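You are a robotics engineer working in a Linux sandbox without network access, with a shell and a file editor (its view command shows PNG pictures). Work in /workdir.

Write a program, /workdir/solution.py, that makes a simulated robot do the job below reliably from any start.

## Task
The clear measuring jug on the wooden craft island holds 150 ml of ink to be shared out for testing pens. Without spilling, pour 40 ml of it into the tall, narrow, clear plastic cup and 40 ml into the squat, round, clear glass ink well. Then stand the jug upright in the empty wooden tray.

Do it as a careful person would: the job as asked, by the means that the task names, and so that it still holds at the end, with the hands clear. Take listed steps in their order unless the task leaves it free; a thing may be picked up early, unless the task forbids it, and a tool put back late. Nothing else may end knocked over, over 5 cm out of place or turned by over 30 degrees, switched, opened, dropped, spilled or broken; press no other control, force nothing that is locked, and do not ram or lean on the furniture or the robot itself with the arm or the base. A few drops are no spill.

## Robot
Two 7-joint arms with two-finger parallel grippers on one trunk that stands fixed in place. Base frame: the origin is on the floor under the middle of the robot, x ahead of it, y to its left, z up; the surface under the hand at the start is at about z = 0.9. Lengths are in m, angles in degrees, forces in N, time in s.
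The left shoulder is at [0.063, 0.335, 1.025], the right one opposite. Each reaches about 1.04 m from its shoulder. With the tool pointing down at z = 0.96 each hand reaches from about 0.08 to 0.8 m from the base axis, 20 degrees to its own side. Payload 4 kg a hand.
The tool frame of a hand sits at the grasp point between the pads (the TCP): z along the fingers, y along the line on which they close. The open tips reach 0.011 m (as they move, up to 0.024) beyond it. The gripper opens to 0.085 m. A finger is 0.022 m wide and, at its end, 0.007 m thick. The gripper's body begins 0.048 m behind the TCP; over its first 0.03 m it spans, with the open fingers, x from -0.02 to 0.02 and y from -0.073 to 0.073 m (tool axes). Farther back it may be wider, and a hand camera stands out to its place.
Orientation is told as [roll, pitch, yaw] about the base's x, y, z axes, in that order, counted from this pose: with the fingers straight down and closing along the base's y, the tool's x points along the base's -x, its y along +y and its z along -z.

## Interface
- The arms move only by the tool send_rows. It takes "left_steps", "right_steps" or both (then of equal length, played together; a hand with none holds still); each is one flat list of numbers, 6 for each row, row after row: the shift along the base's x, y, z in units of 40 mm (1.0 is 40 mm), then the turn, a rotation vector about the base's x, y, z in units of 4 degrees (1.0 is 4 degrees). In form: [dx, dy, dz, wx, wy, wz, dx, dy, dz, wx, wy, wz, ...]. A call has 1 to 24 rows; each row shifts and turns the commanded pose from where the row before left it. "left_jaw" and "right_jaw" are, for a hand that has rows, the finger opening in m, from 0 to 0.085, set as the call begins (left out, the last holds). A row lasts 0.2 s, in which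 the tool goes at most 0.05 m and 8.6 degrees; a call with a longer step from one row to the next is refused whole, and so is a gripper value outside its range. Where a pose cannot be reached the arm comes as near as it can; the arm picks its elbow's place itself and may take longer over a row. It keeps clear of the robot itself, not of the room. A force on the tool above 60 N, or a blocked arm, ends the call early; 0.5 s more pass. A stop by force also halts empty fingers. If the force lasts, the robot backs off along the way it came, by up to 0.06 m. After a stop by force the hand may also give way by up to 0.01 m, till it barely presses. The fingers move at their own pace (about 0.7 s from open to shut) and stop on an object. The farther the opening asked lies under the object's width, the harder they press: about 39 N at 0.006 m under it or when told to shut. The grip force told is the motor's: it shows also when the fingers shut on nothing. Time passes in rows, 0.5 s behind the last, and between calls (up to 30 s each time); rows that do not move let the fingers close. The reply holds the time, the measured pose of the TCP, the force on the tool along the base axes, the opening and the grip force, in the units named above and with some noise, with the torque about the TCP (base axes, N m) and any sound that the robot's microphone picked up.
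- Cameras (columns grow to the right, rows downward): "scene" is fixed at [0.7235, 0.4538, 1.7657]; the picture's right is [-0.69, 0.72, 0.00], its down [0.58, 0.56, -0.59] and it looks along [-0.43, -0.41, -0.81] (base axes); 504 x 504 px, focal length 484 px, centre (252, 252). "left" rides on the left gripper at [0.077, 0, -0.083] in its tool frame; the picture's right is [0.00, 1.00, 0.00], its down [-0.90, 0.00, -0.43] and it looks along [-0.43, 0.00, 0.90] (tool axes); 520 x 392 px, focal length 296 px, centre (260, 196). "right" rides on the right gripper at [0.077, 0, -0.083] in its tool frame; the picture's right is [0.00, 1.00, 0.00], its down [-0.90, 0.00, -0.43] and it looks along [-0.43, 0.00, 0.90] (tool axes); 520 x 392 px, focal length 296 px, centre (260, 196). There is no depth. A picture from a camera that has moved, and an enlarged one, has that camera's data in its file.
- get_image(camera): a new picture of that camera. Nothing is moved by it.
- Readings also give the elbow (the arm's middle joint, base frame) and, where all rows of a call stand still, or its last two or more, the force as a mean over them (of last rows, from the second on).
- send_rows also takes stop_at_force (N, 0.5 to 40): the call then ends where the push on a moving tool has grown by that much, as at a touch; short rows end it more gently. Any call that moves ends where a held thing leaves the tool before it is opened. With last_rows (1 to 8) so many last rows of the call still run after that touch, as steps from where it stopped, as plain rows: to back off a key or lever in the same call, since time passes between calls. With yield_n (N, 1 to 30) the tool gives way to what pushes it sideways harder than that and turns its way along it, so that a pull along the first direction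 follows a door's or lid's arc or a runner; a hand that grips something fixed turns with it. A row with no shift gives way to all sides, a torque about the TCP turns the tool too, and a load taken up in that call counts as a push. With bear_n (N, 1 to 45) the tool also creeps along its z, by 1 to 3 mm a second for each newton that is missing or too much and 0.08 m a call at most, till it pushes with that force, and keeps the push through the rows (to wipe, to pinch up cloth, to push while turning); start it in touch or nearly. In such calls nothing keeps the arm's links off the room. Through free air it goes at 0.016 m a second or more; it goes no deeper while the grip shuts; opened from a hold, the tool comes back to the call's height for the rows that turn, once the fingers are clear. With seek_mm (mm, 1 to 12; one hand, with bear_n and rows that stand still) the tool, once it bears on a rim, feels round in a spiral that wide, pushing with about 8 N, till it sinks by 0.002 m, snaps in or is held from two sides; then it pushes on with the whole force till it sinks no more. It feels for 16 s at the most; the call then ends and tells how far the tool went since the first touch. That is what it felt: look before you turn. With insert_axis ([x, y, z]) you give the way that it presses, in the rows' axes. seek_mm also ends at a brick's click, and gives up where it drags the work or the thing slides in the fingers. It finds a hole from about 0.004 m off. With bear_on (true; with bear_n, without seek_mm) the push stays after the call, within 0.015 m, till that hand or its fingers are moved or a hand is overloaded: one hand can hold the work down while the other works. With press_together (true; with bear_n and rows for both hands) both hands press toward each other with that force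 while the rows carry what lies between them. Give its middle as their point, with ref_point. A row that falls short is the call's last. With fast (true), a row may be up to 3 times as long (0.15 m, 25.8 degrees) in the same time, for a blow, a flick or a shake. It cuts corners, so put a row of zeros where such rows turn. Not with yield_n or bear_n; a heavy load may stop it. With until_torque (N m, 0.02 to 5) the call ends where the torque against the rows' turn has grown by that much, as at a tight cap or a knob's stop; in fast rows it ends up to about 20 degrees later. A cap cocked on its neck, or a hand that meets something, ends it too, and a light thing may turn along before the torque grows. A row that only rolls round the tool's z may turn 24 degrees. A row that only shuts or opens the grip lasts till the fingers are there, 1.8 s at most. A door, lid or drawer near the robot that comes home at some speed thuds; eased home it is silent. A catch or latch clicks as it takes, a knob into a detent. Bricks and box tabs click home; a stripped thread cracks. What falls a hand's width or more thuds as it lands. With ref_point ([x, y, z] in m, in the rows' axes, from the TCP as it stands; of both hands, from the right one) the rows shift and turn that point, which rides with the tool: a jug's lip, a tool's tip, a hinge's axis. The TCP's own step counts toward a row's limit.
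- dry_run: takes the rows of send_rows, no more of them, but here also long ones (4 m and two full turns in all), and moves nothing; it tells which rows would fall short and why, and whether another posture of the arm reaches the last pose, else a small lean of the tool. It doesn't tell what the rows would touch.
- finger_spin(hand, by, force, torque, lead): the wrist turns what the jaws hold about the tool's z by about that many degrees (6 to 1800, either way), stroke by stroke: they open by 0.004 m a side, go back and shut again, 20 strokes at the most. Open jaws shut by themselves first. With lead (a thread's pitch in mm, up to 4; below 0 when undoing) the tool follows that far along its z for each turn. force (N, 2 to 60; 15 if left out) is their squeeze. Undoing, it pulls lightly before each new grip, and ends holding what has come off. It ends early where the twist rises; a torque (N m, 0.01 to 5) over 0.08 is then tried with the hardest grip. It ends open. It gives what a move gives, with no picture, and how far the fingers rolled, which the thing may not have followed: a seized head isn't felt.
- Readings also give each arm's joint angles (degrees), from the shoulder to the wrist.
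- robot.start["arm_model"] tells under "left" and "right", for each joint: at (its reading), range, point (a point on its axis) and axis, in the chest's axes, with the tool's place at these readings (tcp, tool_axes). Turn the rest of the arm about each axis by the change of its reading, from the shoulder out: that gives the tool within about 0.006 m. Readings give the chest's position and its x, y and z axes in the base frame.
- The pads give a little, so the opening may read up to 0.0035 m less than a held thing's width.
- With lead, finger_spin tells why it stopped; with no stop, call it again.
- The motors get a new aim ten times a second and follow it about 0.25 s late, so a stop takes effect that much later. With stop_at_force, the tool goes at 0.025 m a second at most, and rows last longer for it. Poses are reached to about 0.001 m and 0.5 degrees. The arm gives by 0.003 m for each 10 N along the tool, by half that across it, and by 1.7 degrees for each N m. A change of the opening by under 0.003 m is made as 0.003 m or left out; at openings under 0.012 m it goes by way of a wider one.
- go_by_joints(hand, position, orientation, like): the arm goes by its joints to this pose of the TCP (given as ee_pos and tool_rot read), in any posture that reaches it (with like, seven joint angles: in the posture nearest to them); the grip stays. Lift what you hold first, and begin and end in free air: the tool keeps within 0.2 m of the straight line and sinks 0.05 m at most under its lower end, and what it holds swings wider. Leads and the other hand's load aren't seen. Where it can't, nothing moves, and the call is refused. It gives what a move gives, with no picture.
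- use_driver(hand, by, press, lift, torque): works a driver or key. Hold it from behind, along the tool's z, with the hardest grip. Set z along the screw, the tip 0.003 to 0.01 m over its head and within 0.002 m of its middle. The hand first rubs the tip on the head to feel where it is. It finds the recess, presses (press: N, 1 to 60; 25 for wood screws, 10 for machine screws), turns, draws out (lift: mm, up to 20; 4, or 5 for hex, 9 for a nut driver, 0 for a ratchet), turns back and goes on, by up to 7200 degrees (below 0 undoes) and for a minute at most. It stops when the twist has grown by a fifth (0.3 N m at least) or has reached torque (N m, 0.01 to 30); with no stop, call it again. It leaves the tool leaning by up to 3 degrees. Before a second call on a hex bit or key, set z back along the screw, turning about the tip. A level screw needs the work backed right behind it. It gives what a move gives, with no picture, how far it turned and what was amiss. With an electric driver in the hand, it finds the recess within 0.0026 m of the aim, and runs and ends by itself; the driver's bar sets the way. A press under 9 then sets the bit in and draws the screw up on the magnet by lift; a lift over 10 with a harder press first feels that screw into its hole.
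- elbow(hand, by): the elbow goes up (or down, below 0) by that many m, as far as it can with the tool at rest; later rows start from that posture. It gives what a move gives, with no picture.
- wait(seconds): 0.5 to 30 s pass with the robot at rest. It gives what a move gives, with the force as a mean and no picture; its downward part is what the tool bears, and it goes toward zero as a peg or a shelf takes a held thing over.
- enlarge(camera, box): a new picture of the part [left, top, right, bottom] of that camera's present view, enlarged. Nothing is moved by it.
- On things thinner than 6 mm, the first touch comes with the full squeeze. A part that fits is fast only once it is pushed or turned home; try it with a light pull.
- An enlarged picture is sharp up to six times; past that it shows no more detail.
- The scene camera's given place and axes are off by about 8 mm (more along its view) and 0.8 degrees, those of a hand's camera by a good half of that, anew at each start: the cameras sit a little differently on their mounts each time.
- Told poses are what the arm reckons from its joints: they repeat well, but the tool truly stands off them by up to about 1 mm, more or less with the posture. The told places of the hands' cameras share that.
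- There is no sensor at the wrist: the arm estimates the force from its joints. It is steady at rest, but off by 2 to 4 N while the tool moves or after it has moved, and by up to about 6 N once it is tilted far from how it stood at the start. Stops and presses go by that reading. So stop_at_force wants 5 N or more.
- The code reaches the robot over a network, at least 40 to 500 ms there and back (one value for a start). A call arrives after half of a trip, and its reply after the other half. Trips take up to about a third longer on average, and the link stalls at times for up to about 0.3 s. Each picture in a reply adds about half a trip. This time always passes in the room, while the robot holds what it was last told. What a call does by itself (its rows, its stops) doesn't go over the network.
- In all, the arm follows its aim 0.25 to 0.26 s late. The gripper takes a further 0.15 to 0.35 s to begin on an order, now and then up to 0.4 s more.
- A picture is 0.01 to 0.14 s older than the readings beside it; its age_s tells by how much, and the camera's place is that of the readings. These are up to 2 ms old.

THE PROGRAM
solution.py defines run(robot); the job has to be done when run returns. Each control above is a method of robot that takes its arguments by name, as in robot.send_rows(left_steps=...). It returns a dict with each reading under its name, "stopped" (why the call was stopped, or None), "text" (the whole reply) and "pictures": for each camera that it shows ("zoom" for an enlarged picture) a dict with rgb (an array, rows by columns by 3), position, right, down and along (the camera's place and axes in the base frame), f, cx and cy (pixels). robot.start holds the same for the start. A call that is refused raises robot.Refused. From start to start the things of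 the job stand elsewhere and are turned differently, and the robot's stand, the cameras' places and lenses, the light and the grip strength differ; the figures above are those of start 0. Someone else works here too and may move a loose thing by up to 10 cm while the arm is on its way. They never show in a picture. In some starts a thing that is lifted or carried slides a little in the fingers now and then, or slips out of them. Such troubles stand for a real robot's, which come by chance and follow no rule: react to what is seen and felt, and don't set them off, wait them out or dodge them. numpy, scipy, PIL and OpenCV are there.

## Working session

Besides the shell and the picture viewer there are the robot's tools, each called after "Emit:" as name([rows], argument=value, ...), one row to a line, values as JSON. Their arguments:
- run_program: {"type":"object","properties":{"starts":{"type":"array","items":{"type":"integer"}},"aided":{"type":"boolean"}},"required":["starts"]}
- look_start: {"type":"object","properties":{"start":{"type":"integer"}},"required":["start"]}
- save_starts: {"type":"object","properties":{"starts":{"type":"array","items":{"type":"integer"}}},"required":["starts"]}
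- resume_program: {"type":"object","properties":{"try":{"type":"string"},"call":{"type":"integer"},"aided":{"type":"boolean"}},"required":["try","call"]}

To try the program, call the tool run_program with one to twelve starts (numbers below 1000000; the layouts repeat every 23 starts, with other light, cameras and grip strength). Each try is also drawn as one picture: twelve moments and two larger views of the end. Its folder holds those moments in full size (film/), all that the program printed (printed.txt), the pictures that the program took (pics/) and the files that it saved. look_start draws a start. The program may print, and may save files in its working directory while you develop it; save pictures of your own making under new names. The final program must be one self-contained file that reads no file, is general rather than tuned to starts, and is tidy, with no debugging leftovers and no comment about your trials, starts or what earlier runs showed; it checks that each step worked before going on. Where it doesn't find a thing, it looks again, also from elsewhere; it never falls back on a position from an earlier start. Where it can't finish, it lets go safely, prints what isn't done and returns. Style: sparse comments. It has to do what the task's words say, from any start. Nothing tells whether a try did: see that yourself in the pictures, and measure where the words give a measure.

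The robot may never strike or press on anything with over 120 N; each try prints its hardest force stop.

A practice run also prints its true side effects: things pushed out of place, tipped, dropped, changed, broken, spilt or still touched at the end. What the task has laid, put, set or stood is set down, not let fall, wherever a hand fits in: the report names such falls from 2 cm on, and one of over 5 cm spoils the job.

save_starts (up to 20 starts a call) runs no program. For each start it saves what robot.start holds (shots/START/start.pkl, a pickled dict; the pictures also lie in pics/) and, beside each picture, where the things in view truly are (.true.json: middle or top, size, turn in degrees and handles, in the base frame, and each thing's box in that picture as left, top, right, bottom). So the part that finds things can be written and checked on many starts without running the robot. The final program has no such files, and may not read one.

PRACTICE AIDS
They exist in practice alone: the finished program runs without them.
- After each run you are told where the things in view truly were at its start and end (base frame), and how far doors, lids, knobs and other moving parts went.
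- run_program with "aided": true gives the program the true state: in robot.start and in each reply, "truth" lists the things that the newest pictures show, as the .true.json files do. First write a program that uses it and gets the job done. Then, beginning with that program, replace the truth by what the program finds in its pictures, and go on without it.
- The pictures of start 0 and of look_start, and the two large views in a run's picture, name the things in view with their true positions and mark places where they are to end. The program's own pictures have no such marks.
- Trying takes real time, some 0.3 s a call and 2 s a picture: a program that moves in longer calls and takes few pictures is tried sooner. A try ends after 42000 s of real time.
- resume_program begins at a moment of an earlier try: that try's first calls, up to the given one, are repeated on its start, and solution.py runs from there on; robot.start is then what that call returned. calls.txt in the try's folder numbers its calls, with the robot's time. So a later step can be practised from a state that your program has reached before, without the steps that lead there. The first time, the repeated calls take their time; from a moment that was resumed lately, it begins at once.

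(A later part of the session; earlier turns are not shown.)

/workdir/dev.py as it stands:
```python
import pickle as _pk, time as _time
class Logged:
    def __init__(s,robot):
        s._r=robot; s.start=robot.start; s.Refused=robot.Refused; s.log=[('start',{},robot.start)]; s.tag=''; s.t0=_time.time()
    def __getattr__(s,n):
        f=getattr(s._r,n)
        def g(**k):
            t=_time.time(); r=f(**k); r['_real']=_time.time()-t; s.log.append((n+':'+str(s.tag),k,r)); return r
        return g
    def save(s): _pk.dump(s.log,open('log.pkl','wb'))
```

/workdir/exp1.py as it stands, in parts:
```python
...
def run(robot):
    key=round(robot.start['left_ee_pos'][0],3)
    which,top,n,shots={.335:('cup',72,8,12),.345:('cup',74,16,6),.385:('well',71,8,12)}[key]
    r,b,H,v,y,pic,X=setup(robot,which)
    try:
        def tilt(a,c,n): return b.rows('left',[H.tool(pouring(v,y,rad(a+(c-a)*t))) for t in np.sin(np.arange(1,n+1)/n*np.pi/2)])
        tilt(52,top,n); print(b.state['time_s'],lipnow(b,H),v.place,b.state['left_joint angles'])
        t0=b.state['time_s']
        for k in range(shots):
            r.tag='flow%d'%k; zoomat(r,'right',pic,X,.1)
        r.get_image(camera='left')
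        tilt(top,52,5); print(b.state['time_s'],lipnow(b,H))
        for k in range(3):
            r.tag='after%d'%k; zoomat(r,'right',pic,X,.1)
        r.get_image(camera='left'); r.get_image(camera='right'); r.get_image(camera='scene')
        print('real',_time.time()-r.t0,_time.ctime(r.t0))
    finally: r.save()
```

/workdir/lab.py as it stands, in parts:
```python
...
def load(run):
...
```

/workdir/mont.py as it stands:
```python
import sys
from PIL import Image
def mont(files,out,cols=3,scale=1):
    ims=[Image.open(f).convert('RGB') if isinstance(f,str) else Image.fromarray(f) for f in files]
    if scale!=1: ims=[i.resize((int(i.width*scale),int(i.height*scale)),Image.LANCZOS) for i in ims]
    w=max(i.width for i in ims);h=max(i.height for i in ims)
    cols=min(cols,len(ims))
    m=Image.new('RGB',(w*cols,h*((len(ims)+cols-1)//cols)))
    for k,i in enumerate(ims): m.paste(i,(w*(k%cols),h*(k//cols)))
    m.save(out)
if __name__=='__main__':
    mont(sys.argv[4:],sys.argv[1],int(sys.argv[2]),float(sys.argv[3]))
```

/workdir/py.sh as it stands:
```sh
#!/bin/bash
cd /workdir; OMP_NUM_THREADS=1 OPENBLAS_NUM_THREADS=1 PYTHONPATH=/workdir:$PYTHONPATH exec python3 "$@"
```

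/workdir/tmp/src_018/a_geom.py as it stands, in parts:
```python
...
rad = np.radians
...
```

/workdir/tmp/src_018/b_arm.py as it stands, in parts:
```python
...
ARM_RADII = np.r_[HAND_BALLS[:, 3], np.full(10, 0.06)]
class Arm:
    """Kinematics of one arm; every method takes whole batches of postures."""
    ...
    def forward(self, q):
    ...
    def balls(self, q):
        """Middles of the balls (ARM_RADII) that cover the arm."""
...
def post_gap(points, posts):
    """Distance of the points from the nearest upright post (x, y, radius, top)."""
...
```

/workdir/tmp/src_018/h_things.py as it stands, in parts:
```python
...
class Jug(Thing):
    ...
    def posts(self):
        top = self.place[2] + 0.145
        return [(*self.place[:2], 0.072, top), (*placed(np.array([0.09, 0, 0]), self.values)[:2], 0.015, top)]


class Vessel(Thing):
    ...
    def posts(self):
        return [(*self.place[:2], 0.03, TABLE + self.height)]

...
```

```bash
cd /workdir && cat > tmp/u7.py <<'E'
from lab import *
L=pickle.load(open('runs/018_start298/log.pkl','rb')); arm=Arm(L[0][2],'left'); prev=None
for tag,k,r in L:
    if 'time_s' in r and 143<r['time_s']<167 and tag.startswith('go'):
        q=rad(r['left_joint angles']); print(r['time_s'],np.round(k['like']),np.degrees(q).round(),r['text'][:200].replace('\n',' '))
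        if r['time_s']>160:
            j=Jug(); j.values=np.array([.477,.207,rad(-17)])
            for s in np.linspace(0,1,21):
                qq=prev+(q-prev)*s; b=arm.balls(qq); g=post_gap(b,j.posts())-ARM_RADII; print('%.2f'%s,arm.forward(qq)[0].round(3),g.argmin(),g.min().round(3))
        prev=q
print(np.degrees(arm.low),np.degrees(arm.high))
E
./py.sh tmp/u7.py; ls runs/018_start298/ runs/018_start298/film; grep -n "go_by" runs/018_start298/calls.txt | sed -n 14,18p | cut -c1-250
```

```text
144.4 [ -16.  -16.  -40.   90. -170.  -86.   40.] [ -12.  -15.  -38.   90. -168.  -87.   38.] time_s: 144.4 left_ee_pos: [0.3377, 0.2318, 1.2149] left_tool_rot: [26.1, 1.2, -63.7] left_ft_force: [0.3, -0.3, 0.9] left_torque: [0.12, -0.1, 0.07] left_grip_width: 0.085 left_grip_force: 0.0 left_j
166.2 [ -31.   67.  -34.   52.  131. -108.  -70.] [ -32.   68.  -38.   53.  134. -107.  -71.] time_s: 166.2 left_ee_pos: [0.5896, 0.2445, 1.0833] left_tool_rot: [94.2, 88.3, 167.0] left_ft_force: [0.2, 1.6, 0.3] left_torque: [0.04, 0.39, 0.12] left_grip_width: 0.085 left_grip_force: 0.1 left_j
0.00 [0.338 0.232 1.215] 1 0.169
0.05 [0.38  0.306 1.243] 1 0.174
0.10 [0.416 0.374 1.282] 1 0.212
0.15 [0.445 0.434 1.329] 3 0.265
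0.20 [0.469 0.483 1.382] 15 0.306
0.25 [0.488 0.52  1.438] 16 0.305
0.30 [0.502 0.541 1.494] 16 0.301
0.35 [0.515 0.549 1.547] 16 0.296
0.40 [0.525 0.542 1.593] 16 0.291
0.45 [0.536 0.522 1.628] 16 0.287
0.50 [0.546 0.492 1.651] 17 0.279
0.55 [0.557 0.453 1.66 ] 17 0.271
0.60 [0.569 0.409 1.652] 24 0.263
0.65 [0.582 0.363 1.626] 24 0.25
0.70 [0.593 0.319 1.584] 24 0.238
0.75 [0.604 0.28  1.526] 24 0.229
0.80 [0.611 0.249 1.454] 24 0.224
0.85 [0.614 0.228 1.37 ] 23 0.219
0.90 [0.613 0.22  1.278] 4 0.174
0.95 [0.604 0.225 1.181] 2 0.105
1.00 [0.589 0.244 1.083] 0 0.028
[-175. -126. -175.   12. -175. -117. -175.] [175. 126. 175. 145. 175. 117. 175.]
runs/018_start298/:
calls.txt
film
film.png
log.pkl
notes.txt
pics
printed.txt
solution.py

runs/018_start298/film:
00_0s.png
01_25s.png
02_56s.png
03_99s.png
04_121s.png
05_166s.png
06_207s.png
07_248s.png
08_299s.png
09_357s.png
10_445s.png
11_505s.png
39:39 130.8 s go_by_joints
41:41 136.9 s go_by_joints
44:44 139.9 s go_by_joints
47:47 142.6 s go_by_joints
48:48 144.4 s go_by_joints
```

```bash
cd /workdir; ls; wc -l src/*.py; cat build.sh
```

```text
build.sh
cal0.py
dev.py
devjob.py
ed.py
exp1.py
exp2.py
exp3.py
exp4.py
exp5.py
exp_common.py
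explore_lib.py
kin.py
lab.py
meas0.py
mock.py
mont.py
pics
plan.py
pourlib.py
py.sh
rect.py
runs
shots
solution.py
src
start0
tags.py
things_tmp.py
tmp
tplan.py
trk.py
v1.py
v2.py
vol.py
   75 src/a_geom.py
  100 src/b_arm.py
  180 src/c_plan.py
  141 src/d_robot.py
  110 src/e_view.py
  119 src/f_fit.py
  119 src/g_jug.py
  265 src/h_things.py
  479 src/i_job.py
 1588 total
#!/bin/bash
cd /workdir; cat src/*.py dev.py devjob.py "$@" > solution.py; python3 -c "import ast;ast.parse(open('solution.py').read())" && python3 -m pyflakes solution.py 2>/dev/null | head
```

```bash
cd /workdir; cat src/a_geom.py src/b_arm.py src/c_plan.py
```

```text
"""Share ink from a jug between a pen cup and an ink well, then stand the jug in the tray.

One hand carries the jug by its handle; the other hand's camera reads the ink level.
Lengths are in m, angles in radians unless a name says otherwise, amounts in ml.
"""
from contextlib import suppress
from itertools import islice

import cv2
import numpy as np
from scipy import ndimage
from scipy.optimize import least_squares
from scipy.spatial.transform import Rotation

rad = np.radians
FULL, SHARE = 150.0, 40.0
TABLE = 0.9
UP = np.array([0.0, 0.0, 1.0])
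TOOL_ZERO = np.diag([-1.0, 1.0, -1.0])
CAMERA_AT = np.array([0.077, 0.0, -0.083])
CAMERA_AXES = np.array([[0, 1, 0], [-0.9029, 0, -0.4299], [-0.4299, 0, 0.9029]]).T

# Jug frame: origin under the middle of its floor, x toward the handle.
LIP = np.array([-0.072, 0.0, 0.141])
BAR, BAR_SLANT = np.array([0.0953, 0.0, 0.103]), rad(1.9)  # where the handle is taken, just under its bend
YOKE = np.array([0.079, 0.0, 0.1336])  # the handle's top
BAR_WIDTH, YOKE_WIDTH = 0.01, 0.022  # as the fingers close on them
PADS = 0.004  # how far the middle of the pads lies beyond the TCP


class Failed(Exception):
    """A step of the job could not be done."""


def unit(v):
    return v / np.linalg.norm(v, axis=-1, keepdims=True)


def wrap(angle):
    return (angle + np.pi) % (2 * np.pi) - np.pi


def heading(angle):
    angle = np.asarray(angle, float)
    return np.stack([np.cos(angle), np.sin(angle), 0 * angle], -1)


def spin(axis, angle):
    """Rotation matrices about one unit axis for any array of angles."""
    k = np.cross(np.eye(3), axis)
    angle = np.asarray(angle, float)[..., None, None]
    return np.eye(3) + np.sin(angle) * k + (1 - np.cos(angle)) * (k @ k)


def turn_of(R):
    return Rotation.from_matrix(R).as_rotvec()


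def apply(R, v):
    return (R @ np.asarray(v)[..., None])[..., 0]


def transpose(R):
    return np.swapaxes(R, -1, -2)


def eased(n):
    t = np.arange(1, n + 1) / n
    return t * t * (3 - 2 * t)


def jug_axes(yaw, tilt):
    return spin(UP, yaw) @ spin([0, -1, 0], tilt)


# ---------------------------------------------------------------- arms

HAND_BALLS = np.array([
    [0, .048, 0, .014], [0, -.048, 0, .014], [0, .055, -.04, .02], [0, -.055, -.04, .02],
    [0, .05, -.07, .025], [0, -.05, -.07, .025], [0, 0, -.085, .04], [0, 0, -.125, .045],
    [0, 0, -.17, .048], [0, 0, -.22, .048], [0, 0, -.27, .05], [0, 0, -.31, .058],
    [.083, 0, -.097, .033], [.055, .025, -.16, .03], [.055, -.025, -.16, .03]])
ARM_RADII = np.r_[HAND_BALLS[:, 3], np.full(10, 0.06)]


class Arm:
    """Kinematics of one arm; every method takes whole batches of postures."""

    def __init__(self, start, hand):
        model = start["arm_model"][hand]
        chest = np.array(start["chest position"])
        self.rest = rad(model["at"])
        self.low, self.high = rad(model["range"]).T
        self.low[3] = rad(12)  # a straight elbow is as bad as a limit
        self.points = np.array(model["point"]) + chest
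        self.axes = unit(np.array(model["axis"]))
        self.tcp = np.array(model["tcp"]) + chest
        self.tool = Rotation.from_matrix(np.array(model["tool_axes"]).T).as_matrix()

    def forward(self, q):
        R, t = np.eye(3), np.zeros(q.shape[:-1] + (3,))
        points, axes = [], []
        for i in range(7):
            points.append(R @ self.points[i] + t)
            R = R @ spin(self.axes[i], q[..., i] - self.rest[i])
            axes.append(R @ self.axes[i])
            t = points[-1] - R @ self.points[i]
        return R @ self.tcp + t, R @ self.tool, np.stack(points, -2), np.stack(axes, -2)

    def solve(self, q, p, R, rounds):
        """Least joint motion toward the poses, as the arm's own controller moves."""
        for k in range(rounds + 1):
            at, axes_now, points, axes = self.forward(q)
            error = np.c_[p - at, 0.3 * turn_of(R @ transpose(axes_now))]
            miss = np.linalg.norm(error, axis=1)
            if k == rounds:
                return q, miss
            error *= np.minimum(1, 0.15 / (miss + 1e-9))[:, None]
            J = np.concatenate([np.cross(axes, at[:, None] - points), 0.3 * axes], 2)
            step = apply(J, np.linalg.solve(transpose(J) @ J + 2e-4 * np.eye(6), error[..., None])[..., 0])
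            q = np.clip(q + step / np.maximum(1, np.abs(step).max(1) / 0.4)[:, None], self.low, self.high)

    def slack(self, q):
        return np.minimum(q - self.low, self.high - q).min(-1)

    def postures(self, p, R, also=None):
        """Elbow-up postures for the poses: (index of the pose, posture)."""
        side = self.axes[0, 2]
        wrist = p - 0.31 * R[:, :, 2] - self.points[1]
        seeds = []
        for swivel in (-0.7, 0, 0.7):
            for roll, bend in ((0, 1.2), (0, -1.2), (1.6, 1.0), (-1.6, 1.0), (1.6, -1.0), (-1.6, -1.0)):
                for twist in (-1.7, 1.7):
                    seed = np.tile([0, 0.5, swivel, 1.3, roll, bend, twist], (len(p), 1))
                    seed[:, 0] = side * np.arctan2(wrist[:, 1], wrist[:, 0]) + 0.7 * swivel
                    seeds.append(seed)
        if also is not None:
            seeds.append(np.tile(also, (len(p), 1)))
        which = np.tile(np.arange(len(p)), len(seeds))
        q, miss = self.solve(np.concatenate(seeds), p[which], R[which], 22)
        good = (miss < 5e-4) & (self.forward(q)[2][:, 3, 2] > 1.15)
        which, q = which[good], q[good]
        first = np.unique(np.c_[which, np.round(q / 0.6)], axis=0, return_index=True)[1]
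        return which[first], q[first]

    def balls(self, q):
        """Middles of the balls (ARM_RADII) that cover the arm."""
        p, R, points, _ = self.forward(q)
        hand = p[..., None, :] + HAND_BALLS[:, :3] @ transpose(R)
        share = np.linspace(0, 1, 6)[:5, None]
        links = [points[..., a, None, :] * (1 - share) + points[..., b, None, :] * share
                 for a, b in ((1, 3), (3, 5))]
        return np.concatenate([hand] + links, -2)


def post_gap(points, posts):
    """Distance of the points from the nearest upright post (x, y, radius, top)."""
    x, y, z = np.moveaxis(points, -1, 0)
    gap = np.ones(x.shape)
    for px, py, radius, top in posts:
        gap = np.minimum(gap, np.hypot(np.maximum(np.hypot(x - px, y - py) - radius, 0), np.maximum(z - top, 0)))
    return gap


def room_gap(balls, posts):
    """Least gap between an arm and the table, the robot's mast or the posts."""
    gap = np.minimum(balls[..., 2] - TABLE, post_gap(balls, [(0, 0, 0.05, 2.0), *posts]))
    return (gap - ARM_RADII).min(-1)


def ball_gap(a, a_radii, b, b_radii):
    square = (a * a).sum(-1)[..., None] + (b * b).sum(-1) - 2 * a @ b.T
    return (np.sqrt(np.maximum(square, 0)) - a_radii[:, None] - b_radii).min((-1, -2))


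# ---------------------------------------------------------------- planning
# A jug state is [x, y, z, yaw, tilt], with x, y, z the place of its lip.

READY_TILT = rad(50)
CARRY_HEIGHT = 0.11
BACK_OFF, RISE = 0.065, 0.08  # the hand leaves the handle backward and then upward, and comes to it the same way
LEANS = rad([0, 12, 24])
CARRY_STYLES = np.array([[0, 0], [0.31, 0], [0.31, 0.12], [0.31, -0.15]])
LIFT = np.eye(5)[2]
RING = heading(np.arange(12) * np.pi / 6)
JUG_SKIN = np.concatenate([RING * (0.05 + 0.066 * z) + UP * z for z in np.linspace(0, 0.145, 5)]
                          + [[LIP, [0.1, 0, 0.03], [0.1, 0, 0.08]]])
JUG_BALLS = np.array([[0, 0, 0.03], [0, 0, 0.075], [0, 0, 0.12]])
JUG_RADII = np.array([0.06, 0.06, 0.07])


class Hold:
    """The tool's pose in the jug's frame (one, or a batch)."""

    def __init__(self, p, R):
        self.p, self.R = p, R

    def __getitem__(self, index):
        return Hold(self.p[index], self.R[index])

    def tool(self, state):
        axes = jug_axes(state[..., 3], state[..., 4])
        return state[..., :3] + apply(axes, self.p - LIP), axes @ self.R

    def ways_out(self, state):
        """The states that stand for the empty hand, backed off and then risen."""
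        back = state.copy()
        back[..., :3] -= BACK_OFF * self.tool(state)[1][..., 2]
        return np.stack([back, back + RISE * LIFT], -2)


def handle_holds(lean):
    """From either side, one finger through the handle, so that the jug hangs on it; lean points the fingers down."""
    level = np.array([[0, 1, 0], [0, 0, 1], [1, 0, 0]]) @ spin([0, 1, 0], -lean)
    R = spin([0, 1, 0], BAR_SLANT) @ spin(UP, [0, np.pi]) @ level
    return Hold(BAR - 0.005 * lean * UP - (PADS - 0.01 * lean) * R[..., 2], R)


TOP_HOLDS = Hold(np.tile(YOKE + PADS * UP, (2, 1)), spin(UP, [0, np.pi]) @ TOOL_ZERO)


def jug_points(state, points):
    return state[..., None, :3] + (points - LIP) @ transpose(jug_axes(state[..., 3], state[..., 4]))


def standing(foot, yaw):
    yaw = np.asarray(yaw, float)[..., None]
    return np.concatenate([foot + apply(jug_axes(yaw[..., 0], 0), LIP), yaw, 0 * yaw], -1)


def pouring(vessel, yaw, tilt):
    """The lip just over the vessel's mouth, no lower than the jug's foot allows."""
    yaw, tilt = np.broadcast_arrays(np.asarray(yaw, float), np.asarray(tilt, float))
    lip = vessel.place + vessel.set_back * heading(yaw)
    foot = 0.010 + LIP[2] * np.cos(tilt) - 0.022 * np.sin(tilt)
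    lip[..., 2] = TABLE + np.maximum(foot, vessel.height + vessel.lip_gap + 0.06 * np.maximum(rad(64) - tilt, 0))
    return np.concatenate([lip, yaw[..., None], tilt[..., None]], -1)


def smooth(x):
    x = np.clip(x, 0, 1)
    return x * x * (3 - 2 * x)


def raised(states, height):
    """The states lifted until the whole jug is that high above the table."""
    lowest = jug_points(states, JUG_SKIN[:12])[..., 2].min(-1)
    return states + np.maximum(TABLE + height - lowest, 0)[..., None] * LIFT


def carry(arm, hold, a, b, hover, style, count):
    """Paths (batch, step, state) from a up and over to above b.

    A style tells how far behind the TCP the point lies that goes straight, and how far it bows toward the shoulder."""
    behind, bow = style.T[:, :, None]

    def pivot(state):
        p, R = hold.tool(state)
        return p - behind * R[..., 2]

    share = np.linspace(0, 1, count + 1)[1:, None, None]
    top_a, top_b, over = raised(a, CARRY_HEIGHT), raised(b, hover), smooth((share - 0.15) / 0.85)
    path = raised(top_a * (1 - over) + top_b * over - LIFT, (CARRY_HEIGHT + (hover - CARRY_HEIGHT) * smooth(1.6 * over - 0.6))[..., 0])
    goal = pivot(top_a) * (1 - over) + pivot(top_b) * over
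    goal += bow * 4 * over * (1 - over) * unit((arm.points[1] - goal) * [1, 1, 0])
    path[..., :2] += (goal - pivot(path))[..., :2]
    return np.swapaxes(path + (a - top_a) * (1 - smooth(share / 0.25)), 0, 1)


def jug_gap(states, posts):
    return post_gap(jug_points(states, JUG_SKIN), posts).min(-1)


def strain(arm, q, posts):
    """Above 0 near a joint limit or an obstacle; above 1 too near."""
    return np.maximum((rad(16) - arm.slack(q)) / rad(11), (0.035 - room_gap(arm.balls(q), posts)) / 0.025)


def follow(arm, q, hold, path, posts):
    """Run jug paths through the arm; gives the postures (batch, step, joint) and the worst strain."""
    postures, worst = [], np.zeros(len(q))
    for k in range(path.shape[1]):
        before = q
        q, miss = arm.solve(q, *hold.tool(path[:, k]), 3)
        worst = np.maximum.reduce([worst, strain(arm, q, posts), miss / 0.002 - 0.3,
                                   np.abs(q - before).max(1) / 0.6 - 0.5])
        postures.append(q)
    return np.stack(postures, 1), worst


class Leg:
    """One carry: its start posture and hold, the postures on the way, and how many goals lie open from it."""

    def __init__(self, q, hold, start, end, style, postures):
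        self.q, self.hold, self.start, self.end, self.style, self.postures = q, hold, start, end, style, postures
        self.reach, self.cost = 0, np.inf


def plan(arm, q, hold, state, goals, posts):
    """Beam search through the goals from a batch of starts; gives the first legs, the best first."""
    legs, origin, cost = [], None, 2 * np.maximum(strain(arm, q, posts), 0) + 3 * np.abs(hold.R[:, 2, 2])
    for depth, goal in enumerate(goals):
        turns = rad(np.arange(-240, 241, 20 if depth else 10))
        i, turn, style = (g.ravel() for g in np.meshgrid(range(len(q)), turns, range(len(CARRY_STYLES))))
        visit, fault = goal.visit(arm, state[i, 3] + turn, posts)
        p, R = hold[i].tool(visit[:, 0])
        keep = (fault < 1) & (np.linalg.norm(p - 0.31 * R[..., 2] - arm.points[1], axis=1) < 0.735)
        if not keep.any():
            break
        i, turn, style, visit, fault = i[keep], turn[keep], CARRY_STYLES[style[keep]], visit[keep], fault[keep]
        path = carry(arm, hold[i], state[i], visit[:, 0], goal.hover, style, 16)
        fault = np.maximum(fault, (0.02 - jug_gap(path[:, 3:], posts).min(1)) / 0.006)
        path = np.concatenate([path, visit] + [hold[i].ways_out(visit[:, 0])] * (visit.shape[1] == 1), 1)
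        postures, worst = follow(arm, q[i], hold[i], path, posts)
        worst = np.maximum(worst, fault)
        total = cost[i] + 2 * worst + 0.25 * np.abs(turn) + np.abs(style) @ [0.1, 1]
        order = np.argsort(total)
        order = order[worst[order] < 1]
        kind = np.c_[np.round(visit[:, 0, 3] / 0.3), np.round(postures[:, -1, 6] / 1.5), np.round(postures[:, -1, 4] / 2), np.sign(hold[i].R[:, 1, 2])]
        best = order[np.sort(np.unique(kind[order], axis=0, return_index=True)[1])][:28]
        if not len(best):
            break
        if depth == 0:
            legs = [Leg(q[i[k]], hold[i[k]], state[i[k]], visit[k, 0], style[k], postures[k]) for k in best]
        origin = origin[i[best]] if depth else np.arange(len(best))
        q, hold, state, cost = postures[best, -1], hold[i[best]], visit[best, -1], total[best]
        for k, c in reversed(list(zip(origin, cost))):
            legs[k].reach, legs[k].cost = depth + 1, c
    return sorted(legs, key=lambda leg: (-leg.reach, leg.cost))


def approaches(arm, holds, state, posts):
    """The postures in which the arm can take the standing jug by one of the holds, and their holds."""
    which, q = arm.postures(*holds.tool(state))
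    if len(q):
        worst = follow(arm, q, holds[which], holds[which].ways_out(np.tile(state, (len(q), 1))), posts)[1]
        keep = np.maximum(worst, strain(arm, q, posts)) < 1
        which, q = which[keep], q[keep]
    return q, holds[which]


def plan_grasp(arm, state, lean, goals, posts):
    q, holds = approaches(arm, handle_holds(lean), state, posts)
    return plan(arm, q, holds, np.tile(state, (len(q), 1)), goals, posts) if len(q) else []


def plan_turn(arm, path, posts):
    """Legs that take the standing jug along a path by the top of its handle."""
    q, holds = approaches(arm, TOP_HOLDS, path[0], posts)
    if not len(q):
        return []
    postures, worst = follow(arm, q, holds, np.tile(path, (len(q), 1, 1)), posts)
    return [Leg(q[k], holds[k], path[0], path[-1], None, postures[k]) for k in np.argsort(worst) if worst[k] < 1]
```

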